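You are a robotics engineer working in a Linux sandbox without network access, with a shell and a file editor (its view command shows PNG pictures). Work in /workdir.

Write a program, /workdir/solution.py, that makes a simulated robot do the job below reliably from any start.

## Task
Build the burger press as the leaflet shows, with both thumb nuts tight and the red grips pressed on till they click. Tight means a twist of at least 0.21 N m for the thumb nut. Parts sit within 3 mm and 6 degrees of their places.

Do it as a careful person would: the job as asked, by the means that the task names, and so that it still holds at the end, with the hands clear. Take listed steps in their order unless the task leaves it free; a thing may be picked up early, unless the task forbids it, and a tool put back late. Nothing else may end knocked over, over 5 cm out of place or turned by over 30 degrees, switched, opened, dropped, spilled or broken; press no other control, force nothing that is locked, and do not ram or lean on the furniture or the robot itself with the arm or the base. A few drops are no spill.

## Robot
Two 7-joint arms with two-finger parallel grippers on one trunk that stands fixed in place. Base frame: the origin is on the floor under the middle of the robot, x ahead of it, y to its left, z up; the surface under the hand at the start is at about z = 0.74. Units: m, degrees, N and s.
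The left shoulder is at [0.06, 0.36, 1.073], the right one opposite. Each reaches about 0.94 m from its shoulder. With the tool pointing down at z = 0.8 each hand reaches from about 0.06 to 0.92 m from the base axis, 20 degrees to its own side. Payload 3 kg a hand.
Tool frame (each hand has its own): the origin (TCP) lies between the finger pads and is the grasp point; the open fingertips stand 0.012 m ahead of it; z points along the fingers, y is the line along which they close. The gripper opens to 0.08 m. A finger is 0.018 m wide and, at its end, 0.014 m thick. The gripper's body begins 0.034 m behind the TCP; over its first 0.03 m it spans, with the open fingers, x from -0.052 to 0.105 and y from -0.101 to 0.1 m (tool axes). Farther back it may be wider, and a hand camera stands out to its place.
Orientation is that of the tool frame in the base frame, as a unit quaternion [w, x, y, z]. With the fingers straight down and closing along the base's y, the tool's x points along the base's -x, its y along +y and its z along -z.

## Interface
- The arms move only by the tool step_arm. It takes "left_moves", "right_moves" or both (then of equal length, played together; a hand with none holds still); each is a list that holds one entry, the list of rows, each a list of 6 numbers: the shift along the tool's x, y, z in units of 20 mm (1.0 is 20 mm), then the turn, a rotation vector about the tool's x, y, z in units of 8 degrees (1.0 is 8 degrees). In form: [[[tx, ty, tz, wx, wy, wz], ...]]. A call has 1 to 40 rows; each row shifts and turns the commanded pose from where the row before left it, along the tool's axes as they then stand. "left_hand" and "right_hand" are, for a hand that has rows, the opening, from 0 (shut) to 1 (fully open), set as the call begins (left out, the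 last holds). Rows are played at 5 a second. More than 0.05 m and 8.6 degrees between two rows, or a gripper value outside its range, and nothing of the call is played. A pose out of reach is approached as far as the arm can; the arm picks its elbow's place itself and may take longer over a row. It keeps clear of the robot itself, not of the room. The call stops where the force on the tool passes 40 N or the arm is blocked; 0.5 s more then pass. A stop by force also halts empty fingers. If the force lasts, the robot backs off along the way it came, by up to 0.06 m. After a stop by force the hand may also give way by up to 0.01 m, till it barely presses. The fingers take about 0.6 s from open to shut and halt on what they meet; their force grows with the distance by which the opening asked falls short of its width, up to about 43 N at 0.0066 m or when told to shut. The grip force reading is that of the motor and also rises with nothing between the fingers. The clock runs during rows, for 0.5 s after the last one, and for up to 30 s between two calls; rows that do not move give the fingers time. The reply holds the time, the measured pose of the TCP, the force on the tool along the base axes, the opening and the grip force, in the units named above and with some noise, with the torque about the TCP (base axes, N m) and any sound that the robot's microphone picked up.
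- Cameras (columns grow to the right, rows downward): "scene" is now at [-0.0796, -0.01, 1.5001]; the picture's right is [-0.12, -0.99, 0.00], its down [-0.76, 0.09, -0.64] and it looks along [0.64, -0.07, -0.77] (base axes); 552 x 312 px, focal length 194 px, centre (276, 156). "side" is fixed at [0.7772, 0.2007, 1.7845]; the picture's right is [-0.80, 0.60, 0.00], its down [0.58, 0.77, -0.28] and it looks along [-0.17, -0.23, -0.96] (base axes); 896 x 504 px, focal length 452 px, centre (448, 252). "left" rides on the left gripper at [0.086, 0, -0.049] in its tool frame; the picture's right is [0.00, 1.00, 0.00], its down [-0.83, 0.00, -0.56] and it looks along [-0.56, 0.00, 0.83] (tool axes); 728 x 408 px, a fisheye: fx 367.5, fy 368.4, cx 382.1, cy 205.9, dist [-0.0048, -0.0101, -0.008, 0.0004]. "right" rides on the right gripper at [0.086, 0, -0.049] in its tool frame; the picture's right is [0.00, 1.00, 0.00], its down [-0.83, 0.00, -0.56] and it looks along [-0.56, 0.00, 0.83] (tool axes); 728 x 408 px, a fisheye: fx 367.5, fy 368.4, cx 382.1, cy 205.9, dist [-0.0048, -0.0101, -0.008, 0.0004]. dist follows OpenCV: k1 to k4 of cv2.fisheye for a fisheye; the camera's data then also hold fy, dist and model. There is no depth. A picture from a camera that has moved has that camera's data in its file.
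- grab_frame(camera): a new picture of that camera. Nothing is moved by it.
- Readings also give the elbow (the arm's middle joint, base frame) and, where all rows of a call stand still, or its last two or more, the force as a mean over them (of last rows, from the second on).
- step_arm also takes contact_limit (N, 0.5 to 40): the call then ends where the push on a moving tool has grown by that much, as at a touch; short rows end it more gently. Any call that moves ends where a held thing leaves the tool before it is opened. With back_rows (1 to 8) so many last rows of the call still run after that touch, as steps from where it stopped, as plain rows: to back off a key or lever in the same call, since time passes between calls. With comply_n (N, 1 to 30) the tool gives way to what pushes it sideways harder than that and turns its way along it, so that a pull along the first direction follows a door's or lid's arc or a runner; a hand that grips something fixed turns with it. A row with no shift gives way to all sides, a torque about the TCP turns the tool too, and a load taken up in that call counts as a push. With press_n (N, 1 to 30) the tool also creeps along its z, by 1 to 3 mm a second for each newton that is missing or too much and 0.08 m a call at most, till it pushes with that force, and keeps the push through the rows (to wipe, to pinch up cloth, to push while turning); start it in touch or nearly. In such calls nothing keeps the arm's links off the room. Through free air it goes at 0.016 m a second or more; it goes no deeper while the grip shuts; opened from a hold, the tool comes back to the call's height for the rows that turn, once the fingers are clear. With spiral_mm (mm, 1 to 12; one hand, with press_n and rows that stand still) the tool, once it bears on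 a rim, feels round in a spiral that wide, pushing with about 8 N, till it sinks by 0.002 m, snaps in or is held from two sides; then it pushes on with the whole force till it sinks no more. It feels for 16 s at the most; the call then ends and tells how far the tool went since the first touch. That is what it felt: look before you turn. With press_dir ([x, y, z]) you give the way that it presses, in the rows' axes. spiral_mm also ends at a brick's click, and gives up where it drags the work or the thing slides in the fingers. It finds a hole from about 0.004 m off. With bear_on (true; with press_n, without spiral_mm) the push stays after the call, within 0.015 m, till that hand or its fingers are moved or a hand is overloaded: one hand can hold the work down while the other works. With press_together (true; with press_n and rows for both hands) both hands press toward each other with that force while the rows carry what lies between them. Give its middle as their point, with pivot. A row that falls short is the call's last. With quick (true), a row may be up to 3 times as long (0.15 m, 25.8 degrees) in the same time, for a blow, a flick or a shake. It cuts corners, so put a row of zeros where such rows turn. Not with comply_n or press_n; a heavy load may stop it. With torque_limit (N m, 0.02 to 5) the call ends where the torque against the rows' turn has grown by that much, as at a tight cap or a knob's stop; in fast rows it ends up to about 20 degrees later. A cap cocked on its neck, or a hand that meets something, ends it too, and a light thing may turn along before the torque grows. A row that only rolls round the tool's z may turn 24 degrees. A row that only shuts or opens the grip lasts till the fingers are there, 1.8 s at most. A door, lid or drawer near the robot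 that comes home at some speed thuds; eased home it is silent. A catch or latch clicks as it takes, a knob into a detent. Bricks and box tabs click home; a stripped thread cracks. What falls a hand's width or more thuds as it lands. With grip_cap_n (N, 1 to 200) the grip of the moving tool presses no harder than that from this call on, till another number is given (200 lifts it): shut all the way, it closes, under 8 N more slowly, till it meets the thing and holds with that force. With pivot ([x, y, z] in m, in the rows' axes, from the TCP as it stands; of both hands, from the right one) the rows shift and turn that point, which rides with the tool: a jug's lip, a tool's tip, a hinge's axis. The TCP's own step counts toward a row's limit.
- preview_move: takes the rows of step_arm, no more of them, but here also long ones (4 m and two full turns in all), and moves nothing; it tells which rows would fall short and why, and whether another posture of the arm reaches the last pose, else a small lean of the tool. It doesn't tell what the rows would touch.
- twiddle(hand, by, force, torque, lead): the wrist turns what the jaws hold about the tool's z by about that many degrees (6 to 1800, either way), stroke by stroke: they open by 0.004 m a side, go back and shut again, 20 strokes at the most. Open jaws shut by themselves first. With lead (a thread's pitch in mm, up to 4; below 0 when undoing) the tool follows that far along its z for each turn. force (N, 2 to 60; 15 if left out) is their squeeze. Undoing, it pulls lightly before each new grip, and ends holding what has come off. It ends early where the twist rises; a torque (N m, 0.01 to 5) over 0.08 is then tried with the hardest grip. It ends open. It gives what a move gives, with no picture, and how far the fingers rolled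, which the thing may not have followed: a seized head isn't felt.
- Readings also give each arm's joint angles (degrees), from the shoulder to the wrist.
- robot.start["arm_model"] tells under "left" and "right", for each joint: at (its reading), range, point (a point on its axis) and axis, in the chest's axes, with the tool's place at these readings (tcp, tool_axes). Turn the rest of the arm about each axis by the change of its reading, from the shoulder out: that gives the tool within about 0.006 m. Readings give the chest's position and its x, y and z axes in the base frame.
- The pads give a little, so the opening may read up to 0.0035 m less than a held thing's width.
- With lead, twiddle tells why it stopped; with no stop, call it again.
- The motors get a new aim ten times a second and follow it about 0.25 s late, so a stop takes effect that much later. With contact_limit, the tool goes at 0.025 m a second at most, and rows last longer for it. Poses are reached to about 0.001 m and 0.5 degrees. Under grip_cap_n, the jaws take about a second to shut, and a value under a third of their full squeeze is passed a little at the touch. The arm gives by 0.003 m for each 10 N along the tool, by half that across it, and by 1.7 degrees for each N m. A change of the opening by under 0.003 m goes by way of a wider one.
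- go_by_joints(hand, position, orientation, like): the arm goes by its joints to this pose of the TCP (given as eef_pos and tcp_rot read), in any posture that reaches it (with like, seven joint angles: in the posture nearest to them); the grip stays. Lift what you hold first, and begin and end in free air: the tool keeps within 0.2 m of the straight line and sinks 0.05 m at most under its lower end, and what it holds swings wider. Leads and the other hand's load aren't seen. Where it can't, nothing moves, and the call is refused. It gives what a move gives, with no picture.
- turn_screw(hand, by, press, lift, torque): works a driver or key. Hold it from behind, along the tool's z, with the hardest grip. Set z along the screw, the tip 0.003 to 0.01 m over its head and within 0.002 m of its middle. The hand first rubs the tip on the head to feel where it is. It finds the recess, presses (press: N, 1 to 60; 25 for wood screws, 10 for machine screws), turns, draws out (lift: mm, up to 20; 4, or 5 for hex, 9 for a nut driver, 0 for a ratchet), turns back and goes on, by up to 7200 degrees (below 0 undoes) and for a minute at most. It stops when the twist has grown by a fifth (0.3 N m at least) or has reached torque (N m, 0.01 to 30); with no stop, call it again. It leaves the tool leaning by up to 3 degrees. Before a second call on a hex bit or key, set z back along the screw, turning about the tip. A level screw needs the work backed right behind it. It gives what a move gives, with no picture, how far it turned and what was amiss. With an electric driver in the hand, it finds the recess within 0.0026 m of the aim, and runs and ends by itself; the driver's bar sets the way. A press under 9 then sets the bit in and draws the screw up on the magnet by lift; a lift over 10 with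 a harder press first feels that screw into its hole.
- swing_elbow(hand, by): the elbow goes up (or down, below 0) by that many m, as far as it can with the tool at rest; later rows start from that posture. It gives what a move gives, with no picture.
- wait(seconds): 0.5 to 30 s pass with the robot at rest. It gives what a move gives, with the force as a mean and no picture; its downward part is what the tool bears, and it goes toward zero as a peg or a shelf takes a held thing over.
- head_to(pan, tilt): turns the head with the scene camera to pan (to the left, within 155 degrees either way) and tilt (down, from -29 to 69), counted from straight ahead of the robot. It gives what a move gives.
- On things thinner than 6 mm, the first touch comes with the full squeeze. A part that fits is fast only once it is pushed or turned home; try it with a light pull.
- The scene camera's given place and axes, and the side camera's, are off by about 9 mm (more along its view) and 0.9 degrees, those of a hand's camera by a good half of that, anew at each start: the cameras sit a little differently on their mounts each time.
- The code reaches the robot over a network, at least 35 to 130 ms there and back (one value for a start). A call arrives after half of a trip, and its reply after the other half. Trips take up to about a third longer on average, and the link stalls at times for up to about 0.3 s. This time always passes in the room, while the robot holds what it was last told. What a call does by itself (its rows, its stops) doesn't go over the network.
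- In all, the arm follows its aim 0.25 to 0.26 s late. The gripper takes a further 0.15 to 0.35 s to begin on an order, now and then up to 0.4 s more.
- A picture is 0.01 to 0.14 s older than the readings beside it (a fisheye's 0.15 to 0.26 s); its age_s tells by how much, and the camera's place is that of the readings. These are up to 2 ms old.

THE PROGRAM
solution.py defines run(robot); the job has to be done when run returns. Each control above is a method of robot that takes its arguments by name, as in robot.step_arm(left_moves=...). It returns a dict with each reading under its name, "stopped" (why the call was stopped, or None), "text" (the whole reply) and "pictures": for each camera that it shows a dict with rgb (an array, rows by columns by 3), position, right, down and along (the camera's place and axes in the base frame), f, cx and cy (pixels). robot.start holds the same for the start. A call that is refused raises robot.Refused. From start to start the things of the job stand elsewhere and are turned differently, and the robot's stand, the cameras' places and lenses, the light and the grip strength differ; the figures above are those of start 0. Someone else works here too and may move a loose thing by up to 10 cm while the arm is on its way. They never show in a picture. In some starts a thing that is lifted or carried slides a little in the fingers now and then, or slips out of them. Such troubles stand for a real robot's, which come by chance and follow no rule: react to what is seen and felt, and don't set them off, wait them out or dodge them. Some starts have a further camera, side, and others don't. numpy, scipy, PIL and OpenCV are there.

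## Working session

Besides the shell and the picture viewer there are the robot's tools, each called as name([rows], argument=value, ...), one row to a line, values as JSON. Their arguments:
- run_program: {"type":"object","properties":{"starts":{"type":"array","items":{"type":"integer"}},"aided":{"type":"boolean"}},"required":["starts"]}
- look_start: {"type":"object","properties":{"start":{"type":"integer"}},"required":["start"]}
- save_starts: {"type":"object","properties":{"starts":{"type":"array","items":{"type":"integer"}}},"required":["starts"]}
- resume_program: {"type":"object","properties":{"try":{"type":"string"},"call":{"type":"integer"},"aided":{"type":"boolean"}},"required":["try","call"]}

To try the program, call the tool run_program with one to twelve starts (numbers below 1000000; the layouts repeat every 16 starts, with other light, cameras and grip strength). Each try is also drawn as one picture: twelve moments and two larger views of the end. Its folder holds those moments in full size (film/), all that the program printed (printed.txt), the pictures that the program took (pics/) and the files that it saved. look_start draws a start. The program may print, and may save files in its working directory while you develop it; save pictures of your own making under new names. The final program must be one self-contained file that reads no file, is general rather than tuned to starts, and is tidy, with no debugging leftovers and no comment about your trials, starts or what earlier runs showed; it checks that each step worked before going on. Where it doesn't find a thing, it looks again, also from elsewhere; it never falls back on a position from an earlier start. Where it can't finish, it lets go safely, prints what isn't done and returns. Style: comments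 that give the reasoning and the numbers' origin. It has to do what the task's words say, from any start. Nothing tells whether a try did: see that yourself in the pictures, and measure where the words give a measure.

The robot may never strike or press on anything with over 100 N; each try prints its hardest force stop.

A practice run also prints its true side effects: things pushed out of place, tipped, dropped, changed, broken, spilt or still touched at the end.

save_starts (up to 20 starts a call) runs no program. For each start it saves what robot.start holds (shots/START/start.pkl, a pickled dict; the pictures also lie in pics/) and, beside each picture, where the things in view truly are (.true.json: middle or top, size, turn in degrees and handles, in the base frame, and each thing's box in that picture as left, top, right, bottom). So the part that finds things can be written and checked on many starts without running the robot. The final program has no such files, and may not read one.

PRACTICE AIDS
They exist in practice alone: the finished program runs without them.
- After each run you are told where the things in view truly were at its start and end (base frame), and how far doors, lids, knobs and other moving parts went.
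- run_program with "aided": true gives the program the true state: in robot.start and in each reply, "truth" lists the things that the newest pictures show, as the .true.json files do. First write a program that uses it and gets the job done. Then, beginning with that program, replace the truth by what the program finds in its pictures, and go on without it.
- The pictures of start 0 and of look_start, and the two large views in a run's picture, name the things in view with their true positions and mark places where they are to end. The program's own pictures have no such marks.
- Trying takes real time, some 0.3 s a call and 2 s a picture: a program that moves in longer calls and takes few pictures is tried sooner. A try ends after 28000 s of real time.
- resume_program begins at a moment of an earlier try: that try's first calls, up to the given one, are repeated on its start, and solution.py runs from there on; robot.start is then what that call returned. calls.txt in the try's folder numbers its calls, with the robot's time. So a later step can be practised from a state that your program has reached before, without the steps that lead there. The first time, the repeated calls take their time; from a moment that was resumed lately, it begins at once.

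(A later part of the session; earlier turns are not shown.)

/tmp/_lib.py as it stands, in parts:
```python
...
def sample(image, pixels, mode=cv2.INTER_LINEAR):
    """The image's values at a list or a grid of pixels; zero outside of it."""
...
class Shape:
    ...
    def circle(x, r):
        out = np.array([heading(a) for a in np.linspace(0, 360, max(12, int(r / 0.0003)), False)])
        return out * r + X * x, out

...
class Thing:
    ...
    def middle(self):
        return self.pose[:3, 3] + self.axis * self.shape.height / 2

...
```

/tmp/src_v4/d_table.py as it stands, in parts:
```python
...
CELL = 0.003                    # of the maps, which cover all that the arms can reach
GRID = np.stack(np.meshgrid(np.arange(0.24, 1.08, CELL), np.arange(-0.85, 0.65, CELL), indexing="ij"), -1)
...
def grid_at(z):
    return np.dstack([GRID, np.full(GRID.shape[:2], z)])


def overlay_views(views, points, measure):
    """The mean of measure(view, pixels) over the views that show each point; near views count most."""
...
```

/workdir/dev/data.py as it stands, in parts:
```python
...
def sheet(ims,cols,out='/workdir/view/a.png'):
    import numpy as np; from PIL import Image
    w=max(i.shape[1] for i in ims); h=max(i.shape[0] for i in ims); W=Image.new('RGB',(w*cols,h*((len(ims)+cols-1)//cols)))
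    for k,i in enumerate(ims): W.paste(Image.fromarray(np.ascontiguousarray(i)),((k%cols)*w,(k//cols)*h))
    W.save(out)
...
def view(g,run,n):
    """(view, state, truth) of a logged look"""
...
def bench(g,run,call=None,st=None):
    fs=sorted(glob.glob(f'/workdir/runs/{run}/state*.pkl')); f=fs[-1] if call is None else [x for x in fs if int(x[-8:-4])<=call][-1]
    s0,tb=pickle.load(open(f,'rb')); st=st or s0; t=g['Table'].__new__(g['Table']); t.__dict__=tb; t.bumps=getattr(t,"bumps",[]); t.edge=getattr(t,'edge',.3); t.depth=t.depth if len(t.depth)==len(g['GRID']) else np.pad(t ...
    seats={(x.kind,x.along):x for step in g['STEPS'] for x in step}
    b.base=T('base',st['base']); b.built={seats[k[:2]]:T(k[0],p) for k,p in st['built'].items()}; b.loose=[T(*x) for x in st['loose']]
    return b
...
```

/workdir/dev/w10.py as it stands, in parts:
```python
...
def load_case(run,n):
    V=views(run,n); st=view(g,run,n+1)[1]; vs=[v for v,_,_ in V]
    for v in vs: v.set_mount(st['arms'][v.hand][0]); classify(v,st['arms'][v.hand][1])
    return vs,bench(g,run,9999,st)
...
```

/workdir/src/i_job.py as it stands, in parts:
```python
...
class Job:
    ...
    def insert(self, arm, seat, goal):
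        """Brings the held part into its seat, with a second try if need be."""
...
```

run_program(starts=[104,105,106,107,108,109,110,111,112,113,114,115], aided=false)

```text
start 104: the program ran to its end; ended at 1899 s after 856 calls; force stops 0; side effects: none; picture: runs/025_start104/film.png
truly, at the start (base frame, m): press base middle [0.588, -0.27, 0.815], turned -90.0 degrees; mould disc middle [0.563, -0.07, 0.755], turned -90.0 degrees; mould ring middle [0.473, -0.066, 0.76], turned -120.0 degrees; plunger middle [0.756, -0.649, 0.796], turned -25.0 degrees; mould disc middle [0.655, -0.044, 0.755], turned 71.0 degrees; mould ring middle [0.772, 0.112, 0.77], turned -117.0 degrees; plunger middle [0.527, -0.652, 0.796], turned -86.0 degrees; mould disc middle [0.739, 0.023, 0.755], turned 107.0 degrees; mould ring middle [0.594, 0.144, 0.767], turned -66.0 degrees; plunger middle [0.652, -0.504, 0.796], turned 44.0 degrees; bridge bar middle [0.795, -0.257, 0.756], turned -88.0 degrees; spacer tube middle [0.68, -0.249, 0.785], turned -112.0 degrees; spacer tube middle [0.551, 0.009, 0.785], turned -153.0 degrees; palm grip middle [0.844, -0.495, 0.76], turned 83.0 degrees; palm grip middle [0.557, -0.573, 0.766], turned 39.0 degrees; palm grip middle [0.761, -0.57, 0.766], turned 151.0 degrees
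truly, at the end (base frame, m): press base middle [0.587, -0.27, 0.815], turned -90.0 degrees; mould disc middle [0.587, -0.348, 0.774], turned -156.0 degrees; mould ring middle [0.588, -0.348, 0.789], turned -169.0 degrees; plunger middle [0.587, -0.27, 0.826], turned 26.0 degrees; mould disc middle [0.587, -0.27, 0.774], turned 43.0 degrees; mould ring middle [0.587, -0.191, 0.789], turned -128.0 degrees; plunger middle [0.588, -0.348, 0.826], turned 3.0 degrees; mould disc middle [0.587, -0.192, 0.774], turned 122.0 degrees; mould ring middle [0.587, -0.27, 0.789], turned -73.0 degrees; plunger middle [0.587, -0.192, 0.826], turned 96.0 degrees; bridge bar middle [0.587, -0.271, 0.845], turned -90.0 degrees; spacer tube middle [0.588, -0.145, 0.804], turned -156.0 degrees; spacer tube middle [0.587, -0.395, 0.804], turned 153.0 degrees; palm grip middle [0.844, -0.495, 0.76], turned 83.0 degrees; palm grip middle [0.587, -0.27, 0.877], turned 65.0 degrees; palm grip middle [0.588, -0.348, 0.877], turned 153.0 degrees
Looking the table over again: the grip can't be got at.
Looking the table over again: the grip can't be got at.
Looking the table over again: the grip can't be got at.
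Looking the table over again: the grip can't be got at.
Looking the table over again: the grip can't be got at.
Looking the table over again: the grip can't be got at.
Looking the table over again: the grip can't be got at.
Looking the table over again: the grip can't be got at.
Looking the table over again: the grip can't be got at.
Looking the table over again: the grip can't be got at.
Looking the table over again: the grip can't be got at.
Looking the table over again: the grip can't be got at.
Not done: 1 x grip

start 105: the program ran to its end; ended at 1267 s after 592 calls; force stops 0; side effects: none; picture: runs/025_start105/film.png
truly, at the start (base frame, m): press base middle [0.588, 0.03, 0.815], turned -90.0 degrees; mould disc middle [0.701, 0.145, 0.755], turned 36.0 degrees; mould ring middle [0.473, 0.236, 0.76], turned 118.0 degrees; plunger middle [0.475, -0.014, 0.791], turned 122.0 degrees; mould disc middle [0.591, 0.25, 0.755], turned -34.0 degrees; mould ring middle [0.66, 0.379, 0.77], turned 176.0 degrees; plunger middle [0.64, -0.359, 0.796], turned 83.0 degrees; mould disc middle [0.743, 0.236, 0.755], turned -90.0 degrees; mould ring middle [0.674, 0.225, 0.77], turned -89.0 degrees; plunger middle [0.641, -0.271, 0.796], turned -79.0 degrees; bridge bar middle [0.785, 0.047, 0.756], turned 93.0 degrees; spacer tube middle [0.515, 0.401, 0.785], turned 146.0 degrees; spacer tube middle [0.661, -0.2, 0.785], turned 109.0 degrees; palm grip middle [0.726, -0.211, 0.766], turned 147.0 degrees; palm grip middle [0.654, -0.151, 0.766], turned -18.0 degrees; palm grip middle [0.553, -0.186, 0.766], turned 22.0 degrees
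truly, at the end (base frame, m): press base middle [0.585, 0.031, 0.815], turned -90.0 degrees; mould disc middle [0.585, 0.03, 0.774], turned 8.0 degrees; mould ring middle [0.584, 0.108, 0.789], turned 112.0 degrees; plunger middle [0.584, 0.109, 0.826], turned 72.0 degrees; mould disc middle [0.586, -0.048, 0.774], turned -16.0 degrees; mould ring middle [0.586, 0.03, 0.789], turned 153.0 degrees; plunger middle [0.586, 0.03, 0.826], turned 101.0 degrees; mould disc middle [0.585, 0.108, 0.774], turned -133.0 degrees; mould ring middle [0.585, -0.048, 0.789], turned -76.0 degrees; plunger middle [0.585, -0.048, 0.826], turned -39.0 degrees; bridge bar middle [0.585, 0.03, 0.845], turned 90.0 degrees; spacer tube middle [0.585, 0.155, 0.804], turned 134.0 degrees; spacer tube middle [0.586, -0.094, 0.804], turned 64.0 degrees; palm grip middle [0.586, 0.03, 0.877], turned 173.0 degrees; palm grip middle [0.584, 0.109, 0.877], turned -22.0 degrees; palm grip middle [0.585, -0.048, 0.877], turned 43.0 degrees
The press is built.

start 106: the program ran to its end; ended at 1377 s after 655 calls; force stops 0; side effects: none; picture: runs/025_start106/film.png
truly, at the start (base frame, m): press base middle [0.638, -0.07, 0.815], turned -90.0 degrees; mould disc middle [0.551, 0.141, 0.755], turned -135.0 degrees; mould ring middle [0.618, 0.24, 0.77], turned -90.0 degrees; plunger middle [0.619, -0.442, 0.796], turned 14.0 degrees; mould disc middle [0.716, 0.124, 0.755], turned -146.0 degrees; mould ring middle [0.613, 0.32, 0.77], turned 82.0 degrees; plunger middle [0.526, -0.093, 0.791], turned -104.0 degrees; mould disc middle [0.793, 0.136, 0.755], turned -90.0 degrees; mould ring middle [0.717, 0.215, 0.77], turned 159.0 degrees; plunger middle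 [0.829, -0.333, 0.796], turned 72.0 degrees; bridge bar middle [0.818, -0.07, 0.756], turned -89.0 degrees; spacer tube middle [0.88, -0.214, 0.775], turned 74.0 degrees; spacer tube middle [0.839, 0.226, 0.785], turned -30.0 degrees; palm grip middle [0.838, -0.437, 0.766], turned 111.0 degrees; palm grip middle [0.695, -0.32, 0.766], turned 160.0 degrees; palm grip middle [0.734, -0.442, 0.766], turned -92.0 degrees
truly, at the end (base frame, m): press base middle [0.638, -0.07, 0.815], turned -90.0 degrees; mould disc middle [0.637, -0.148, 0.774], turned -117.0 degrees; mould ring middle [0.638, -0.07, 0.789], turned -118.0 degrees; plunger middle [0.639, 0.008, 0.826], turned 64.0 degrees; mould disc middle [0.638, 0.008, 0.774], turned -87.0 degrees; mould ring middle [0.639, 0.008, 0.789], turned 57.0 degrees; plunger middle [0.638, -0.148, 0.826], turned -65.0 degrees; mould disc middle [0.638, -0.07, 0.774], turned -79.0 degrees; mould ring middle [0.638, -0.148, 0.789], turned 144.0 degrees; plunger middle [0.639, -0.07, 0.826], turned 91.0 degrees; bridge bar middle [0.638, -0.07, 0.845], turned -90.0 degrees; spacer tube middle [0.638, -0.194, 0.804], turned 129.0 degrees; spacer tube middle [0.638, 0.055, 0.804], turned -70.0 degrees; palm grip middle [0.638, -0.148, 0.877], turned 98.0 degrees; palm grip middle [0.639, 0.008, 0.877], turned -137.0 degrees; palm grip middle [0.639, -0.07, 0.877], turned 51.0 degrees
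Looking the table over again: the disc has slid too far in the fingers.
Looking the table over again: the bar isn't where it was.
The press is built.

start 107: the program ran to its end; ended at 1533 s after 929 calls; force stops 0; side effects: none; picture: runs/025_start107/film.png
truly, at the start (base frame, m): press base middle [0.514, -0.116, 0.811], turned -138.0 degrees; mould disc middle [0.576, 0.218, 0.755], turned -96.0 degrees; mould ring middle [0.522, 0.14, 0.76], turned -166.0 degrees; plunger middle [0.529, -0.378, 0.792], turned 176.0 degrees; mould disc middle [0.756, -0.095, 0.755], turned -80.0 degrees; mould ring middle [0.687, 0.238, 0.77], turned 87.0 degrees; plunger middle [0.711, -0.221, 0.796], turned -75.0 degrees; mould disc middle [0.633, 0.096, 0.755], turned 95.0 degrees; mould ring middle [0.802, 0.184, 0.77], turned -90.0 degrees; plunger middle [0.847, -0.463, 0.796], turned -171.0 degrees; bridge bar middle [0.818, -0.12, 0.756], turned -89.0 degrees; spacer tube middle [0.838, 0.267, 0.785], turned 139.0 degrees; spacer tube middle [0.819, 0.065, 0.785], turned 110.0 degrees; palm grip middle [0.828, -0.383, 0.766], turned -107.0 degrees; palm grip middle [0.516, -0.3, 0.756], turned -97.0 degrees; palm grip middle [0.737, -0.396, 0.766], turned -18.0 degrees
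truly, at the end (base frame, m): press base middle [0.471, -0.069, 0.811], turned -124.0 degrees; mould disc middle [0.515, -0.003, 0.773], turned -75.0 degrees; mould ring middle [0.428, -0.134, 0.781], turned 156.0 degrees; plunger middle [0.429, -0.136, 0.82], turned -133.0 degrees; mould disc middle [0.472, -0.068, 0.77], turned -34.0 degrees; mould ring middle [0.514, -0.003, 0.787], turned 98.0 degrees; plunger middle [0.479, -0.077, 0.827], turned -98.0 degrees; mould disc middle [0.429, -0.133, 0.767], turned 86.0 degrees; mould ring middle [0.473, -0.069, 0.785], turned -108.0 degrees; plunger middle [0.512, -0.004, 0.825], turned -69.0 degrees; bridge bar middle [0.479, -0.077, 0.827], turned -130.0 degrees; spacer tube middle [0.401, -0.172, 0.795], turned 125.0 degrees; spacer tube middle [0.54, 0.035, 0.804], turned 73.0 degrees; palm grip middle [0.828, -0.383, 0.766], turned -107.0 degrees; palm grip middle [0.516, -0.3, 0.756], turned -97.0 degrees; palm grip middle [0.737, -0.396, 0.766], turned -18.0 degrees
Looking the table over again: the tube slipped.
Looking the table over again: the bar slipped.
Looking the table over again: the left hand didn't get all the way down.
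Looking the table over again: the bar hasn't stayed in its place.
Looking the table over again: the right hand didn't get all the way down.
Looking the table over again: the bar hasn't stayed in its place.
Looking the table over again: the bar hasn't stayed in its place.
Looking the table over again: the bar hasn't stayed in its place.
Looking the table over again: the bar hasn't stayed in its place.
Looking the table over again: the bar hasn't stayed in its place.
Looking the table over again: the bar hasn't stayed in its place.
Looking the table over again: the bar hasn't stayed in its place.
Looking the table over again: the bar hasn't stayed in its place.
Not done: 1 x bar, 2 x nut, 3 x grip

start 108: the program ran to its end; ended at 1271 s after 591 calls; force stops 0; side effects: none; picture: runs/025_start108/film.png
truly, at the start (base frame, m): press base middle [0.688, -0.07, 0.815], turned -90.0 degrees; mould disc middle [0.53, -0.123, 0.746], turned -171.0 degrees; mould ring middle [0.793, 0.045, 0.77], turned -51.0 degrees; plunger middle [0.614, -0.445, 0.796], turned -123.0 degrees; mould disc middle [0.529, 0.012, 0.746], turned 80.0 degrees; mould ring middle [0.568, 0.154, 0.76], turned -136.0 degrees; plunger middle [0.68, -0.268, 0.796], turned -62.0 degrees; mould disc middle [0.691, 0.132, 0.755], turned 61.0 degrees; mould ring middle [0.822, 0.296, 0.77], turned 47.0 degrees; plunger middle [0.864, -0.362, 0.796], turned 93.0 degrees; bridge bar middle [0.868, -0.07, 0.756], turned -89.0 degrees; spacer tube middle [0.821, -0.183, 0.785], turned -59.0 degrees; spacer tube middle [0.805, -0.142, 0.785], turned 150.0 degrees; palm grip middle [0.573, -0.333, 0.756], turned 151.0 degrees; palm grip middle [0.733, -0.456, 0.766],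 turned 94.0 degrees; palm grip middle [0.739, -0.382, 0.766], turned -180.0 degrees
truly, at the end (base frame, m): press base middle [0.687, -0.071, 0.815], turned -90.0 degrees; mould disc middle [0.687, -0.071, 0.774], turned 173.0 degrees; mould ring middle [0.687, -0.071, 0.789], turned -79.0 degrees; plunger middle [0.688, -0.071, 0.826], turned -74.0 degrees; mould disc middle [0.686, -0.149, 0.774], turned 113.0 degrees; mould ring middle [0.686, -0.149, 0.789], turned 167.0 degrees; plunger middle [0.687, -0.148, 0.826], turned -27.0 degrees; mould disc middle [0.688, 0.007, 0.774], turned 72.0 degrees; mould ring middle [0.688, 0.007, 0.789], turned 129.0 degrees; plunger middle [0.688, 0.008, 0.826], turned 163.0 degrees; bridge bar middle [0.687, -0.071, 0.845], turned -90.0 degrees; spacer tube middle [0.687, -0.196, 0.804], turned -85.0 degrees; spacer tube middle [0.688, 0.054, 0.804], turned 170.0 degrees; palm grip middle [0.687, -0.148, 0.877], turned 180.0 degrees; palm grip middle [0.688, 0.008, 0.877], turned -147.0 degrees; palm grip middle [0.688, -0.071, 0.877], turned -147.0 degrees
The press is built.

start 109: the program ran to its end; ended at 1300 s after 606 calls; force stops 0; side effects: none; picture: runs/025_start109/film.png
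truly, at the start (base frame, m): press base middle [0.588, -0.12, 0.815], turned -90.0 degrees; mould disc middle [0.403, 0.004, 0.746], turned 128.0 degrees; mould ring middle [0.775, 0.252, 0.77], turned -82.0 degrees; plunger middle [0.562, -0.36, 0.796], turned -179.0 degrees; mould disc middle [0.631, 0.075, 0.755], turned -31.0 degrees; mould ring middle [0.66, 0.263, 0.77], turned 180.0 degrees; plunger middle [0.48, -0.128, 0.792], turned -1.0 degrees; mould disc middle [0.518, 0.271, 0.755], turned -69.0 degrees; mould ring middle [0.545, 0.105, 0.77], turned 103.0 degrees; plunger middle [0.476, -0.419, 0.787], turned -162.0 degrees; bridge bar middle [0.768, -0.12, 0.756], turned -89.0 degrees; spacer tube middle [0.741, 0.121, 0.785], turned 55.0 degrees; spacer tube middle [0.668, -0.085, 0.785], turned -162.0 degrees; palm grip middle [0.574, -0.488, 0.766], turned 133.0 degrees; palm grip middle [0.783, -0.466, 0.766], turned 101.0 degrees; palm grip middle [0.645, -0.479, 0.766], turned 118.0 degrees
truly, at the end (base frame, m): press base middle [0.587, -0.12, 0.815], turned -90.0 degrees; mould disc middle [0.588, -0.198, 0.774], turned 97.0 degrees; mould ring middle [0.587, -0.041, 0.789], turned -97.0 degrees; plunger middle [0.587, -0.198, 0.826], turned -163.0 degrees; mould disc middle [0.587, -0.12, 0.774], turned -13.0 degrees; mould ring middle [0.587, -0.121, 0.789], turned 179.0 degrees; plunger middle [0.587, -0.042, 0.826], turned 48.0 degrees; mould disc middle [0.587, -0.042, 0.774], turned -57.0 degrees; mould ring middle [0.587, -0.198, 0.789], turned 18.0 degrees; plunger middle [0.587, -0.121, 0.826], turned -127.0 degrees; bridge bar middle [0.588, -0.12, 0.845], turned -90.0 degrees; spacer tube middle [0.587, 0.006, 0.804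], turned 34.0 degrees; spacer tube middle [0.588, -0.245, 0.804], turned 99.0 degrees; palm grip middle [0.587, -0.121, 0.877], turned -152.0 degrees; palm grip middle [0.587, -0.198, 0.877], turned 136.0 degrees; palm grip middle [0.587, -0.042, 0.877], turned 138.0 degrees
Looking the table over again: the disc isn't where it was.
The press is built.

start 110: the program ran to its end; ended at 1280 s after 576 calls; force stops 0; side effects: none; picture: runs/025_start110/film.png
truly, at the start (base frame, m): press base middle [0.53, -0.18, 0.815], turned -64.0 degrees; mould disc middle [0.648, 0.084, 0.755], turned 142.0 degrees; mould ring middle [0.568, 0.14, 0.77], turned -90.0 degrees; plunger middle [0.563, -0.375, 0.796], turned -90.0 degrees; mould disc middle [0.486, 0.08, 0.752], turned -162.0 degrees; mould ring middle [0.596, 0.223, 0.77], turned -163.0 degrees; plunger middle [0.567, -0.507, 0.796], turned -64.0 degrees; mould disc middle [0.743, 0.036, 0.755], turned -90.0 degrees; mould ring middle [0.783, 0.203, 0.77], turned 0.0 degrees; plunger middle [0.829, -0.455, 0.791], turned 82.0 degrees; bridge bar middle [0.768, -0.17, 0.756], turned -89.0 degrees; spacer tube middle [0.513, 0.017, 0.785], turned -83.0 degrees; spacer tube middle [0.701, -0.078, 0.785], turned 8.0 degrees; palm grip middle [0.468, -0.445, 0.756], turned -132.0 degrees; palm grip middle [0.826, -0.388, 0.756], turned -30.0 degrees; palm grip middle [0.691, -0.2, 0.766], turned -148.0 degrees
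truly, at the end (base frame, m): press base middle [0.529, -0.18, 0.815], turned -64.0 degrees; mould disc middle [0.564, -0.25, 0.774], turned 83.0 degrees; mould ring middle [0.564, -0.25, 0.789], turned -147.0 degrees; plunger middle [0.563, -0.25, 0.826], turned -84.0 degrees; mould disc middle [0.53, -0.179, 0.774], turned 113.0 degrees; mould ring middle [0.496, -0.11, 0.789], turned -167.0 degrees; plunger middle [0.496, -0.109, 0.826], turned 10.0 degrees; mould disc middle [0.495, -0.11, 0.774], turned 6.0 degrees; mould ring middle [0.53, -0.179, 0.789], turned -64.0 degrees; plunger middle [0.53, -0.179, 0.826], turned 168.0 degrees; bridge bar middle [0.53, -0.18, 0.845], turned -64.0 degrees; spacer tube middle [0.475, -0.067, 0.804], turned -119.0 degrees; spacer tube middle [0.584, -0.292, 0.804], turned -3.0 degrees; palm grip middle [0.496, -0.109, 0.877], turned -23.0 degrees; palm grip middle [0.563, -0.25, 0.877], turned 33.0 degrees; palm grip middle [0.53, -0.179, 0.877], turned -155.0 degrees
Looking the table over again: the nut isn't where it was.
The press is built.

start 111: the program ran to its end; ended at 1537 s after 886 calls; force stops 0; side effects: none; picture: runs/025_start111/film.png
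truly, at the start (base frame, m): press base middle [0.588, 0.03, 0.815], turned -90.0 degrees; mould disc middle [0.534, 0.282, 0.755], turned -1.0 degrees; mould ring middle [0.532, 0.389, 0.77], turned -5.0 degrees; plunger middle [0.563, -0.175, 0.796], turned -90.0 degrees; mould disc middle [0.642, 0.262, 0.755], turned -35.0 degrees; mould ring middle [0.692, 0.081, 0.77], turned -159.0 degrees; plunger middle [0.475, -0.054, 0.791], turned 35.0 degrees; mould disc middle [0.768, 0.276, 0.755], turned -81.0 degrees; mould ring middle [0.473, 0.171, 0.76], turned -23.0 degrees; plunger middle [0.765, -0.171, 0.796], turned -157.0 degrees; bridge bar middle [0.768, 0.03, 0.756], turned -89.0 degrees; spacer tube middle [0.482, 0.243, 0.775], turned -86.0 degrees; spacer tube middle [0.638, -0.216, 0.785], turned -149.0 degrees; palm grip middle [0.581, -0.319, 0.766], turned -145.0 degrees; palm grip middle [0.785, -0.289, 0.766], turned 2.0 degrees; palm grip middle [0.664, -0.278, 0.766], turned 111.0 degrees
truly, at the end (base frame, m): press base middle [0.587, 0.031, 0.815], turned -91.0 degrees; mould disc middle [0.586, 0.031, 0.774], turned 31.0 degrees; mould ring middle [0.586, 0.031, 0.789], turned -71.0 degrees; plunger middle [0.577, 0.03, 0.831], turned -94.0 degrees; mould disc middle [0.588, 0.108, 0.774], turned -38.0 degrees; mould ring middle [0.585, -0.048, 0.789], turned -177.0 degrees; plunger middle [0.589, 0.108, 0.826], turned 85.0 degrees; mould disc middle [0.585, -0.048, 0.774], turned -104.0 degrees; mould ring middle [0.589, 0.108, 0.789], turned -25.0 degrees; plunger middle [0.583, -0.048, 0.827], turned -144.0 degrees; bridge bar middle [0.575, 0.029, 0.84], turned -85.0 degrees; spacer tube middle [0.589, 0.155, 0.804], turned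 -108.0 degrees; spacer tube middle [0.585, -0.094, 0.804], turned -177.0 degrees; palm grip middle [0.581, -0.319, 0.766], turned -145.0 degrees; palm grip middle [0.785, -0.289, 0.766], turned 2.0 degrees; palm grip middle [0.664, -0.278, 0.766], turned 111.0 degrees
Looking the table over again: the bar jams.
Looking the table over again: the bar jams.
Looking the table over again: the bar jams.
Looking the table over again: the bar jams.
Looking the table over again: the bar hasn't stayed in its place.
Looking the table over again: the left hand didn't get all the way down.
Looking the table over again: the bar hasn't stayed in its place.
Looking the table over again: the bar hasn't stayed in its place.
Looking the table over again: the bar hasn't stayed in its place.
Looking the table over again: the bar hasn't stayed in its place.
Looking the table over again: the bar hasn't stayed in its place.
Looking the table over again: the bar hasn't stayed in its place.
Not done: 1 x bar, 2 x nut, 3 x grip

start 112: the program ran to its end; ended at 1335 s after 588 calls; force stops 0; side effects: none; picture: runs/025_start112/film.png
truly, at the start (base frame, m): press base middle [0.506, -0.018, 0.813], turned -1.0 degrees; mould disc middle [0.426, 0.113, 0.746], turned -98.0 degrees; mould ring middle [0.532, 0.321, 0.77], turned 55.0 degrees; plunger middle [0.57, -0.239, 0.796], turned -115.0 degrees; mould disc middle [0.626, 0.132, 0.755], turned -7.0 degrees; mould ring middle [0.644, 0.26, 0.77], turned -77.0 degrees; plunger middle [0.503, -0.379, 0.796], turned -135.0 degrees; mould disc middle [0.726, 0.146, 0.755], turned 87.0 degrees; mould ring middle [0.756, 0.245, 0.77], turned -73.0 degrees; plunger middle [0.603, -0.133, 0.796], turned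 -149.0 degrees; bridge bar middle [0.763, -0.078, 0.756], turned -89.0 degrees; spacer tube middle [0.698, 0.003, 0.785], turned 8.0 degrees; spacer tube middle [0.505, -0.237, 0.785], turned 146.0 degrees; palm grip middle [0.674, -0.459, 0.766], turned 163.0 degrees; palm grip middle [0.749, -0.433, 0.766], turned -2.0 degrees; palm grip middle [0.69, -0.096, 0.766], turned 75.0 degrees
truly, at the end (base frame, m): press base middle [0.492, -0.017, 0.812], turned -4.0 degrees; mould disc middle [0.572, -0.022, 0.775], turned -171.0 degrees; mould ring middle [0.416, -0.012, 0.782], turned 74.0 degrees; plunger middle [0.569, -0.021, 0.827], turned -127.0 degrees; mould disc middle [0.495, -0.017, 0.771], turned -6.0 degrees; mould ring middle [0.571, -0.022, 0.79], turned -133.0 degrees; plunger middle [0.414, -0.012, 0.819], turned -69.0 degrees; mould disc middle [0.417, -0.012, 0.767], turned 123.0 degrees; mould ring middle [0.494, -0.017, 0.786], turned -89.0 degrees; plunger middle [0.491, -0.017, 0.823], turned -114.0 degrees; bridge bar middle [0.49, -0.016, 0.842], turned 176.0 degrees; spacer tube middle [0.617, -0.025, 0.807], turned -14.0 degrees; spacer tube middle [0.368, -0.009, 0.794], turned -167.0 degrees; palm grip middle [0.489, -0.017, 0.874], turned -24.0 degrees; palm grip middle [0.566, -0.021, 0.878], turned -31.0 degrees; palm grip middle [0.411, -0.012, 0.87], turned 117.0 degrees
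The press is built.

start 113: the program ran to its end; ended at 3074 s after 1446 calls; force stops 0; side effects: none; picture: runs/025_start113/film.png
truly, at the start (base frame, m): press base middle [0.588, -0.17, 0.815], turned -90.0 degrees; mould disc middle [0.563, 0.03, 0.755], turned -90.0 degrees; mould ring middle [0.467, 0.063, 0.76], turned 32.0 degrees; plunger middle [0.471, -0.341, 0.787], turned -154.0 degrees; mould disc middle [0.653, 0.033, 0.755], turned -90.0 degrees; mould ring middle [0.625, 0.201, 0.77], turned 118.0 degrees; plunger middle [0.478, -0.483, 0.791], turned -78.0 degrees; mould disc middle [0.515, 0.186, 0.755], turned -162.0 degrees; mould ring middle [0.752, 0.134, 0.77], turned -90.0 degrees; plunger middle [0.644, -0.406, 0.796], turned 159.0 degrees; bridge bar middle [0.768, -0.17, 0.756], turned -89.0 degrees; spacer tube middle [0.78, 0.21, 0.785], turned -162.0 degrees; spacer tube middle [0.725, 0.062, 0.785], turned -170.0 degrees; palm grip middle [0.402, -0.543, 0.757], turned 29.0 degrees; palm grip middle [0.66, -0.563, 0.766], turned 4.0 degrees; palm grip middle [0.768, -0.451, 0.766], turned -173.0 degrees
truly, at the end (base frame, m): press base middle [0.587, -0.17, 0.815], turned -90.0 degrees; mould disc middle [0.587, -0.169, 0.774], turned -112.0 degrees; mould ring middle [0.588, -0.247, 0.789], turned -44.0 degrees; plunger middle [0.586, -0.169, 0.826], turned -153.0 degrees; mould disc middle [0.587, -0.092, 0.774], turned -38.0 degrees; mould ring middle [0.587, -0.093, 0.789], turned 82.0 degrees; plunger middle [0.588, -0.247, 0.826], turned 12.0 degrees; mould disc middle [0.587, -0.248, 0.774], turned -160.0 degrees; mould ring middle [0.587, -0.169, 0.789], turned -146.0 degrees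; plunger middle [0.587, -0.092, 0.826], turned 178.0 degrees; bridge bar middle [0.587, -0.17, 0.845], turned -90.0 degrees; spacer tube middle [0.587, -0.045, 0.804], turned 158.0 degrees; spacer tube middle [0.587, -0.295, 0.804], turned 170.0 degrees; palm grip middle [0.402, -0.543, 0.757], turned 29.0 degrees; palm grip middle [0.586, -0.169, 0.877], turned 86.0 degrees; palm grip middle [0.588, -0.247, 0.877], turned -153.0 degrees
Looking the table over again: the nut isn't where it was.
Looking the table over again: no grip is to be seen.
Looking the table over again: no grip is to be seen.
Looking the table over again: no grip is to be seen.
Looking the table over again: no grip is to be seen.
Looking the table over again: no grip is to be seen.
Looking the table over again: no grip is to be seen.
Looking the table over again: the grip can't be got at.
Looking the table over again: no grip is to be seen.
Looking the table over again: no grip is to be seen.
Looking the table over again: no grip is to be seen.
Looking the table over again: no grip is to be seen.
Looking the table over again: no grip is to be seen.
Not done: 1 x grip

start 114: the program ran to its end; ended at 1945 s after 960 calls; force stops 0; side effects: none; picture: runs/025_start114/film.png
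truly, at the start (base frame, m): press base middle [0.638, -0.27, 0.815], turned -90.0 degrees; mould disc middle [0.742, -0.148, 0.755], turned 36.0 degrees; mould ring middle [0.679, -0.048, 0.77], turned -140.0 degrees; plunger middle [0.516, -0.576, 0.787], turned -22.0 degrees; mould disc middle [0.54, 0.008, 0.752], turned 170.0 degrees; mould ring middle [0.701, 0.093, 0.77], turned 71.0 degrees; plunger middle [0.758, -0.586, 0.796], turned -132.0 degrees; mould disc middle [0.805, -0.004, 0.755], turned 93.0 degrees; mould ring middle [0.799, 0.095, 0.77], turned 141.0 degrees; plunger middle [0.675, -0.562, 0.796], turned 160.0 degrees; bridge bar middle [0.818, -0.27, 0.756], turned -89.0 degrees; spacer tube middle [0.729, -0.32, 0.785], turned -131.0 degrees; spacer tube middle [0.512, -0.166, 0.749], turned -91.0 degrees; palm grip middle [0.771, -0.667, 0.766], turned -136.0 degrees; palm grip middle [0.846, -0.568, 0.766], turned -138.0 degrees; palm grip middle [0.517, -0.44, 0.756], turned 74.0 degrees
truly, at the end (base frame, m): press base middle [0.637, -0.269, 0.815], turned -90.0 degrees; mould disc middle [0.637, -0.27, 0.774], turned 18.0 degrees; mould ring middle [0.638, -0.348, 0.789], turned 159.0 degrees; plunger middle [0.637, -0.27, 0.826], turned 61.0 degrees; mould disc middle [0.637, -0.348, 0.774], turned 177.0 degrees; mould ring middle [0.636, -0.27, 0.789], turned 76.0 degrees; plunger middle [0.638, -0.348, 0.826], turned -69.0 degrees; mould disc middle [0.636, -0.191, 0.774], turned 133.0 degrees; mould ring middle [0.636, -0.192, 0.789], turned 113.0 degrees; plunger middle [0.637, -0.192, 0.826], turned -151.0 degrees; bridge bar middle [0.637, -0.269, 0.845], turned -90.0 degrees; spacer tube middle [0.638, -0.395, 0.804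], turned -124.0 degrees; spacer tube middle [0.636, -0.144, 0.804], turned -137.0 degrees; palm grip middle [0.637, -0.192, 0.877], turned 3.0 degrees; palm grip middle [0.637, -0.27, 0.877], turned -81.0 degrees; palm grip middle [0.638, -0.348, 0.877], turned 145.0 degrees
Looking the table over again: the ring slipped.
Looking the table over again: the plunger slipped.
Looking the table over again: the plunger slipped.
Looking the table over again: the plunger slipped.
Looking the table over again: the right hand didn't get all the way down.
Looking the table over again: the plunger may have rolled since it was laid down.
The press is built.

start 115: the program ran to its end; ended at 1354 s after 639 calls; force stops 0; side effects: none; picture: runs/025_start115/film.png
truly, at the start (base frame, m): press base middle [0.528, -0.214, 0.812], turned 113.0 degrees; mould disc middle [0.594, 0.035, 0.755], turned 25.0 degrees; mould ring middle [0.539, 0.148, 0.767], turned -116.0 degrees; plunger middle [0.562, -0.554, 0.796], turned -21.0 degrees; mould disc middle [0.71, 0.007, 0.755], turned 11.0 degrees; mould ring middle [0.67, 0.162, 0.77], turned 47.0 degrees; plunger middle [0.652, -0.544, 0.796], turned -76.0 degrees; mould disc middle [0.795, 0.037, 0.755], turned -90.0 degrees; mould ring middle [0.794, 0.173, 0.77], turned -85.0 degrees; plunger middle [0.737, -0.07, 0.796], turned -3.0 degrees; bridge bar middle [0.758, -0.293, 0.756], turned -104.0 degrees; spacer tube middle [0.723, -0.123, 0.785], turned 81.0 degrees; spacer tube middle [0.887, -0.237, 0.775], turned -160.0 degrees; palm grip middle [0.452, -0.42, 0.757], turned 76.0 degrees; palm grip middle [0.726, -0.555, 0.766], turned -115.0 degrees; palm grip middle [0.632, -0.411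, 0.766], turned 135.0 degrees
truly, at the end (base frame, m): press base middle [0.525, -0.212, 0.812], turned 113.0 degrees; mould disc middle [0.496, -0.141, 0.768], turned 4.0 degrees; mould ring middle [0.557, -0.285, 0.788], turned -95.0 degrees; plunger middle [0.554, -0.284, 0.826], turned 49.0 degrees; mould disc middle [0.558, -0.285, 0.774], turned 20.0 degrees; mould ring middle [0.526, -0.213, 0.785], turned -11.0 degrees; plunger middle [0.524, -0.212, 0.823], turned -5.0 degrees; mould disc middle [0.527, -0.213, 0.771], turned -173.0 degrees; mould ring middle [0.495, -0.141, 0.783], turned -96.0 degrees; plunger middle [0.493, -0.141, 0.82], turned 43.0 degrees; bridge bar middle [0.523, -0.211, 0.841], turned -67.0 degrees; spacer tube middle [0.476, -0.098, 0.796], turned 64.0 degrees; spacer tube middle [0.574, -0.327, 0.805], turned -84.0 degrees; palm grip middle [0.552, -0.283, 0.876], turned 148.0 degrees; palm grip middle [0.491, -0.14, 0.871], turned 45.0 degrees; palm grip middle [0.521, -0.211, 0.873], turned 115.0 degrees
Looking the table over again: the ring slipped.
Looking the table over again: the ring slipped.
The press is built.
```

```bash
cd /workdir; grep "STOCK" runs/025_start104/log.txt | sed -n '1,2p;$p' | cut -c1-260; grep "^PLAN" runs/025_start104/log.txt | grep grip | head -4 | cut -c1-200;  grep "STOCK" runs/025_start113/log.txt | cut -c1-230 | sed -n '1,5p;20,26p'; sed -n '/^class Table/,$p' src/d_table.py
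```

```text
STOCK v14 missing {} 67s ba59,-27 ba79,-26 di74,2 di65,-4 di56,-7 gr84,-50/140 gr76,-57 gr56,-57 pl53,-65 pl65,-50 pl76,-65 tu55,1 tu68,-25 nu49,-17/12 nu54,-48 ri59,14/15 ri47,-7 ri77,11
STOCK v14 missing {} 15s ba59,-27 ba79,-26 di74,2 di65,-4 di56,-7 gr84,-50/140 gr76,-57 gr56,-57 pl53,-65 pl65,-50 pl76,-65 tu55,1 tu68,-25 nu49,-17/12 nu54,-48 ri59,14/16 ri47,-7 ri77,11
STOCK v289 missing {} 22s ba59,-27 gr84,-50/140
PLAN call 501 grip [55.7, -57.2, 76.6] 0.0 right cost 2.0 1.7s tilt 0 pitch -0 at [0.0, 0.0, 25.0] open 0.056 drag 0.000 goal [58.7, -27.0, 86.1]
PLAN call 527 grip [76.1, -56.9, 76.6] -0.078 right cost 2.2 1.4s tilt 0 pitch -0 at [0.0, 0.0, 25.0] open 0.056 drag 0.000 goal [58.7, -34.8, 86.1]
PLAN call 554 grip [84.4, -49.5, 75.9] 0.078 None cost inf 17.1s 
PLAN call 578 grip [84.3, -49.5, 76.0] 0.078 None cost inf 17.6s 
STOCK v14 missing {'grip': 1} 51s ba59,-17 ba77,-17 di65,3 di51,19 di56,3 gr77,-45 gr66,-56 pl48,-48/16 pl47,-34 pl64,-41 tu72,6 tu78,21 nu47,-16 nu76,2 ri62,20 ri75,13 ri47,6
STOCK v14 missing {'grip': 1} 40s ba59,-17 ba77,-17 di65,3 di51,19 di56,3 gr77,-45 gr66,-56 pl48,-48/16 pl47,-34 pl64,-41 tu72,6 tu78,21 nu47,-16 nu76,2 ri62,20 ri75,13 ri47,6
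STOCK v28 missing {'grip': 1} 50s ba59,-17 ba77,-17 di65,3 di51,19 di56,3 gr77,-45 gr66,-56 pl48,-48/16 pl47,-34 pl64,-41 tu73,6 tu78,21 nu47,-16 nu76,2 ri63,20 ri75,13 ri47,6
STOCK v42 missing {'grip': 1} 9s ba59,-17 ba77,-17 di65,3 di51,19 di56,3 gr77,-45 gr66,-56 pl48,-48/16 pl47,-34 pl64,-41 tu73,6 tu78,21 nu47,-16 nu76,2 ri63,20 ri75,13 ri47,6
STOCK v56 missing {'grip': 1} 12s ba59,-17 ba77,-17 di65,3 di51,19 di56,3 gr77,-45 gr66,-56 pl48,-48/16 pl47,-34 pl64,-41 tu73,6 tu78,21 nu47,-16 nu76,2 ri63,20 ri75,13 ri47,6
STOCK v371 missing {'grip': 1} 26s ba59,-17
STOCK v385 missing {'grip': 1} 23s ba59,-17
STOCK v399 missing {'grip': 1} 23s ba59,-17
STOCK v413 missing {'grip': 1} 27s ba59,-17
STOCK v427 missing {} 17s ba59,-17 gr57,-17/74
STOCK v441 missing {'grip': 1} 25s ba59,-17
STOCK v455 missing {'grip': 1} 20s ba59,-17
class Table:
    """The mat's outline, and the bins, leaflet and walls that the hands have to keep off."""

    def __init__(self, views, spots):
        self.spots = spots
        blue = (class_shares(views, grid_at(MAT_Z))[..., MAT] > 0.5).astype(np.uint8)
        labels, _ = ndimage.label(cv2.morphologyEx(blue, cv2.MORPH_OPEN, round_kernel(0.006)))
        sizes = np.bincount(labels.ravel())[1:]
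        points = GRID[np.isin(labels, 1 + np.flatnonzero(sizes > 0.15 * sizes.max()))]
        middle, size, angle = cv2.minAreaRect(points.astype(np.float32))
        self.mat, self.mat_half = pose_of([*middle, 0], turn(Z, angle)), np.array(size) / 2
        self.clutter, self.depth = np.zeros((0, 3)), np.zeros(GRID.shape[:2])
        self.bumps = []         # tool poses that turned out to be blocked
        # The table begins where most of the strip in front of the robot has its colour.
        wood = class_shares(views, grid_at(TABLE_Z))[:, abs(GRID[0, :, 1]) < 0.25, WOOD]
        self.edge = GRID[np.argmax(np.median(wood, axis=1) > 0.5), 0, 0]

    def off_mat(self, points):
        """How far points lie outside the mat's edge; negative on the mat."""
        return (abs(to_local(self.mat, points)[..., :2]) - self.mat_half).max(-1)

    def level(self, points, margin=0):
        return np.where(self.off_mat(points) < margin, MAT_Z, TABLE_Z)

    def rest(self, kind, middle, rotation):
        """A thing turned this way, with its middle over that point, let down until it touches."""
        shape = SHAPES[kind]
        pose = pose_of(middle - rotation[:, 2] * shape.height / 2, rotation)
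        corners = to_world(pose, shape.corners)
        return Thing(kind, moved(pose, Z * (self.level(corners) - corners[:, 2]).max()))

    def map_clutter(self, views, things):
        """Clutter stands wherever no view shows the bare table and no part of the kit is."""
        ground = grid_at(TABLE_Z + 0.005)
        bare = sum((sample(view.classes, pixels, cv2.INTER_NEAREST) == WOOD) & view.sees(pixels)
                   for view in views for pixels in [view.project(ground)]) > 0
        covered = (~bare & (self.off_mat(ground) > CELL)).astype(np.uint8)
        covered[footprints(things)] = 0
        # Anything narrower than 42 mm is a part or a shadow; a bin's rim stands out by up to 6 mm.
        covered = cv2.dilate(cv2.erode(covered, round_kernel(0.021)), round_kernel(0.027))
        self.depth = ndimage.distance_transform_edt(covered) * CELL
        stands = (self.depth > 0) & (GRID[..., 0] > 0.42)       # nearer than that, the table just ends
        leaflet, under = self.leaflet(views, ground)
        # The rest is taken for bins: their rims are 0.065 m high, and cloths are heaped in them.
        top = np.dstack([GRID, TABLE_Z + np.clip(0.05 + self.depth, 0.065, 0.13)])
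        border = top[stands & ~under & (self.depth < 1.2 * CELL)][::2]
        inside = top[::4, ::4][(stands & ~under & (self.depth < 0.2))[::4, ::4]]
        self.clutter = np.vstack([leaflet, inside] + [border - Z * drop for drop in np.arange(0, 0.06, 0.012)])

    def leaflet(self, views, ground):
        """Points on the leaflet, which leans back on its stand, and the cells that it covers."""
        spots = self.spots[(self.off_mat(self.spots) > 0.01) & (abs(self.spots[:, 2] - 0.88) < 0.13)]
        corners = spots[np.random.default_rng(0).integers(len(spots), size=(3, 1500))]
        normals = unit(np.cross(corners[1] - corners[0], corners[2] - corners[0]))
        on_plane = (abs(normals @ spots.T - dot(normals, corners[0])) < 0.003) & (abs(abs(normals[:, 2:]) - 0.5) < 0.25)
        spots = spots[on_plane[on_plane.sum(1).argmax()]]
        if len(spots) < 25:
            return np.zeros((0, 3)), np.zeros(GRID.shape[:2], bool)
        middle = np.median(spots, 0)
        normal = np.linalg.svd(spots - spots.mean(0), full_matrices=False)[2][2]
        along = unit(np.cross(Z, normal * np.sign(normal[2])))
        back, up = np.cross(Z, along), np.cross(normal * np.sign(normal[2]), along)
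        foot = spots.mean(0) + up * (TABLE_Z - spots[:, 2].mean()) / up[2]
        # It ends where the table's colour shows along its lower edge.
        steps = np.arange(-0.45, 0.45, CELL)
        runs = ndimage.label(class_shares(views, foot + 0.008 * up + np.outer(steps, along))[:, WOOD] < 0.3)[0]
        steps = steps[runs == runs[abs(steps - (middle - foot) @ along).argmin()]]
        first, last = steps[0], steps[-1]
        sheet = [foot + a * along + b * up for a in np.linspace(first, last, 60) for b in np.arange(0, 0.33, 0.006)]
        beside = abs((ground - foot) @ along - (first + last) / 2) - (last - first) / 2
        return np.array(sheet), (beside < 0.009) & ((ground - foot) @ back > -0.01)
```

```bash
cd /workdir; export OMP_NUM_THREADS=1 OPENBLAS_NUM_THREADS=1
cat > dev/w15.py <<'E'
import sys; sys.path.insert(0,'/workdir/dev')
from w10 import *
def rect(vs,z=.76):
    return overlay_views(vs,grid_at(z),lambda v,p: sample(v.rgb,p).astype(np.float32))
def topmap(run,n,call=9999):
    vs,_=load_case(run,n); b=bench(g,run,call,view(g,run,n+1)[1]); im=np.clip(rect(vs),0,255).astype(np.uint8).copy()
    im=cv2.resize(im,None,fx=2,fy=2); d=cv2.resize((b.table.depth>0).astype(np.uint8),None,fx=2,fy=2,interpolation=0)
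    cs,_=cv2.findContours(d,cv2.RETR_LIST,cv2.CHAIN_APPROX_NONE); cv2.drawContours(im,cs,-1,(255,0,255),1)
    for t in b.things:
        c=((t.middle[:2]-GRID[0,0])/CELL*2); cv2.circle(im,(int(c[1]),int(c[0])),3,(0,255,0),-1)
    return im[::-1,::-1],vs,b
if __name__=='__main__':
    ims=[]
    for run,n,call in (('025_start104',14,60),('025_start113',14,100)):
        im,vs,b=topmap(run,n,call); ims.append(im); print(b.table.edge, im.shape)
    sheet(ims,1)
E
python3 dev/w15.py; sed -n 1,75p src/d_table.py | grep -n "GRID =\|CELL =\|def "
```

```text
0.24 (560, 1000, 3)
0.24 (560, 1000, 3)
5:CELL = 0.003                    # of the maps, which cover all that the arms can reach
6:GRID = np.stack(np.meshgrid(np.arange(0.24, 1.08, CELL), np.arange(-0.85, 0.65, CELL), indexing="ij"), -1)
9:def tones(rgb):
15:def wood_tone(views):
25:def classify(view, wood):
40:def grid_at(z):
44:def overlay_views(views, points, measure):
54:def class_shares(views, points):
60:def footprints(things):
69:def round_kernel(radius):
```

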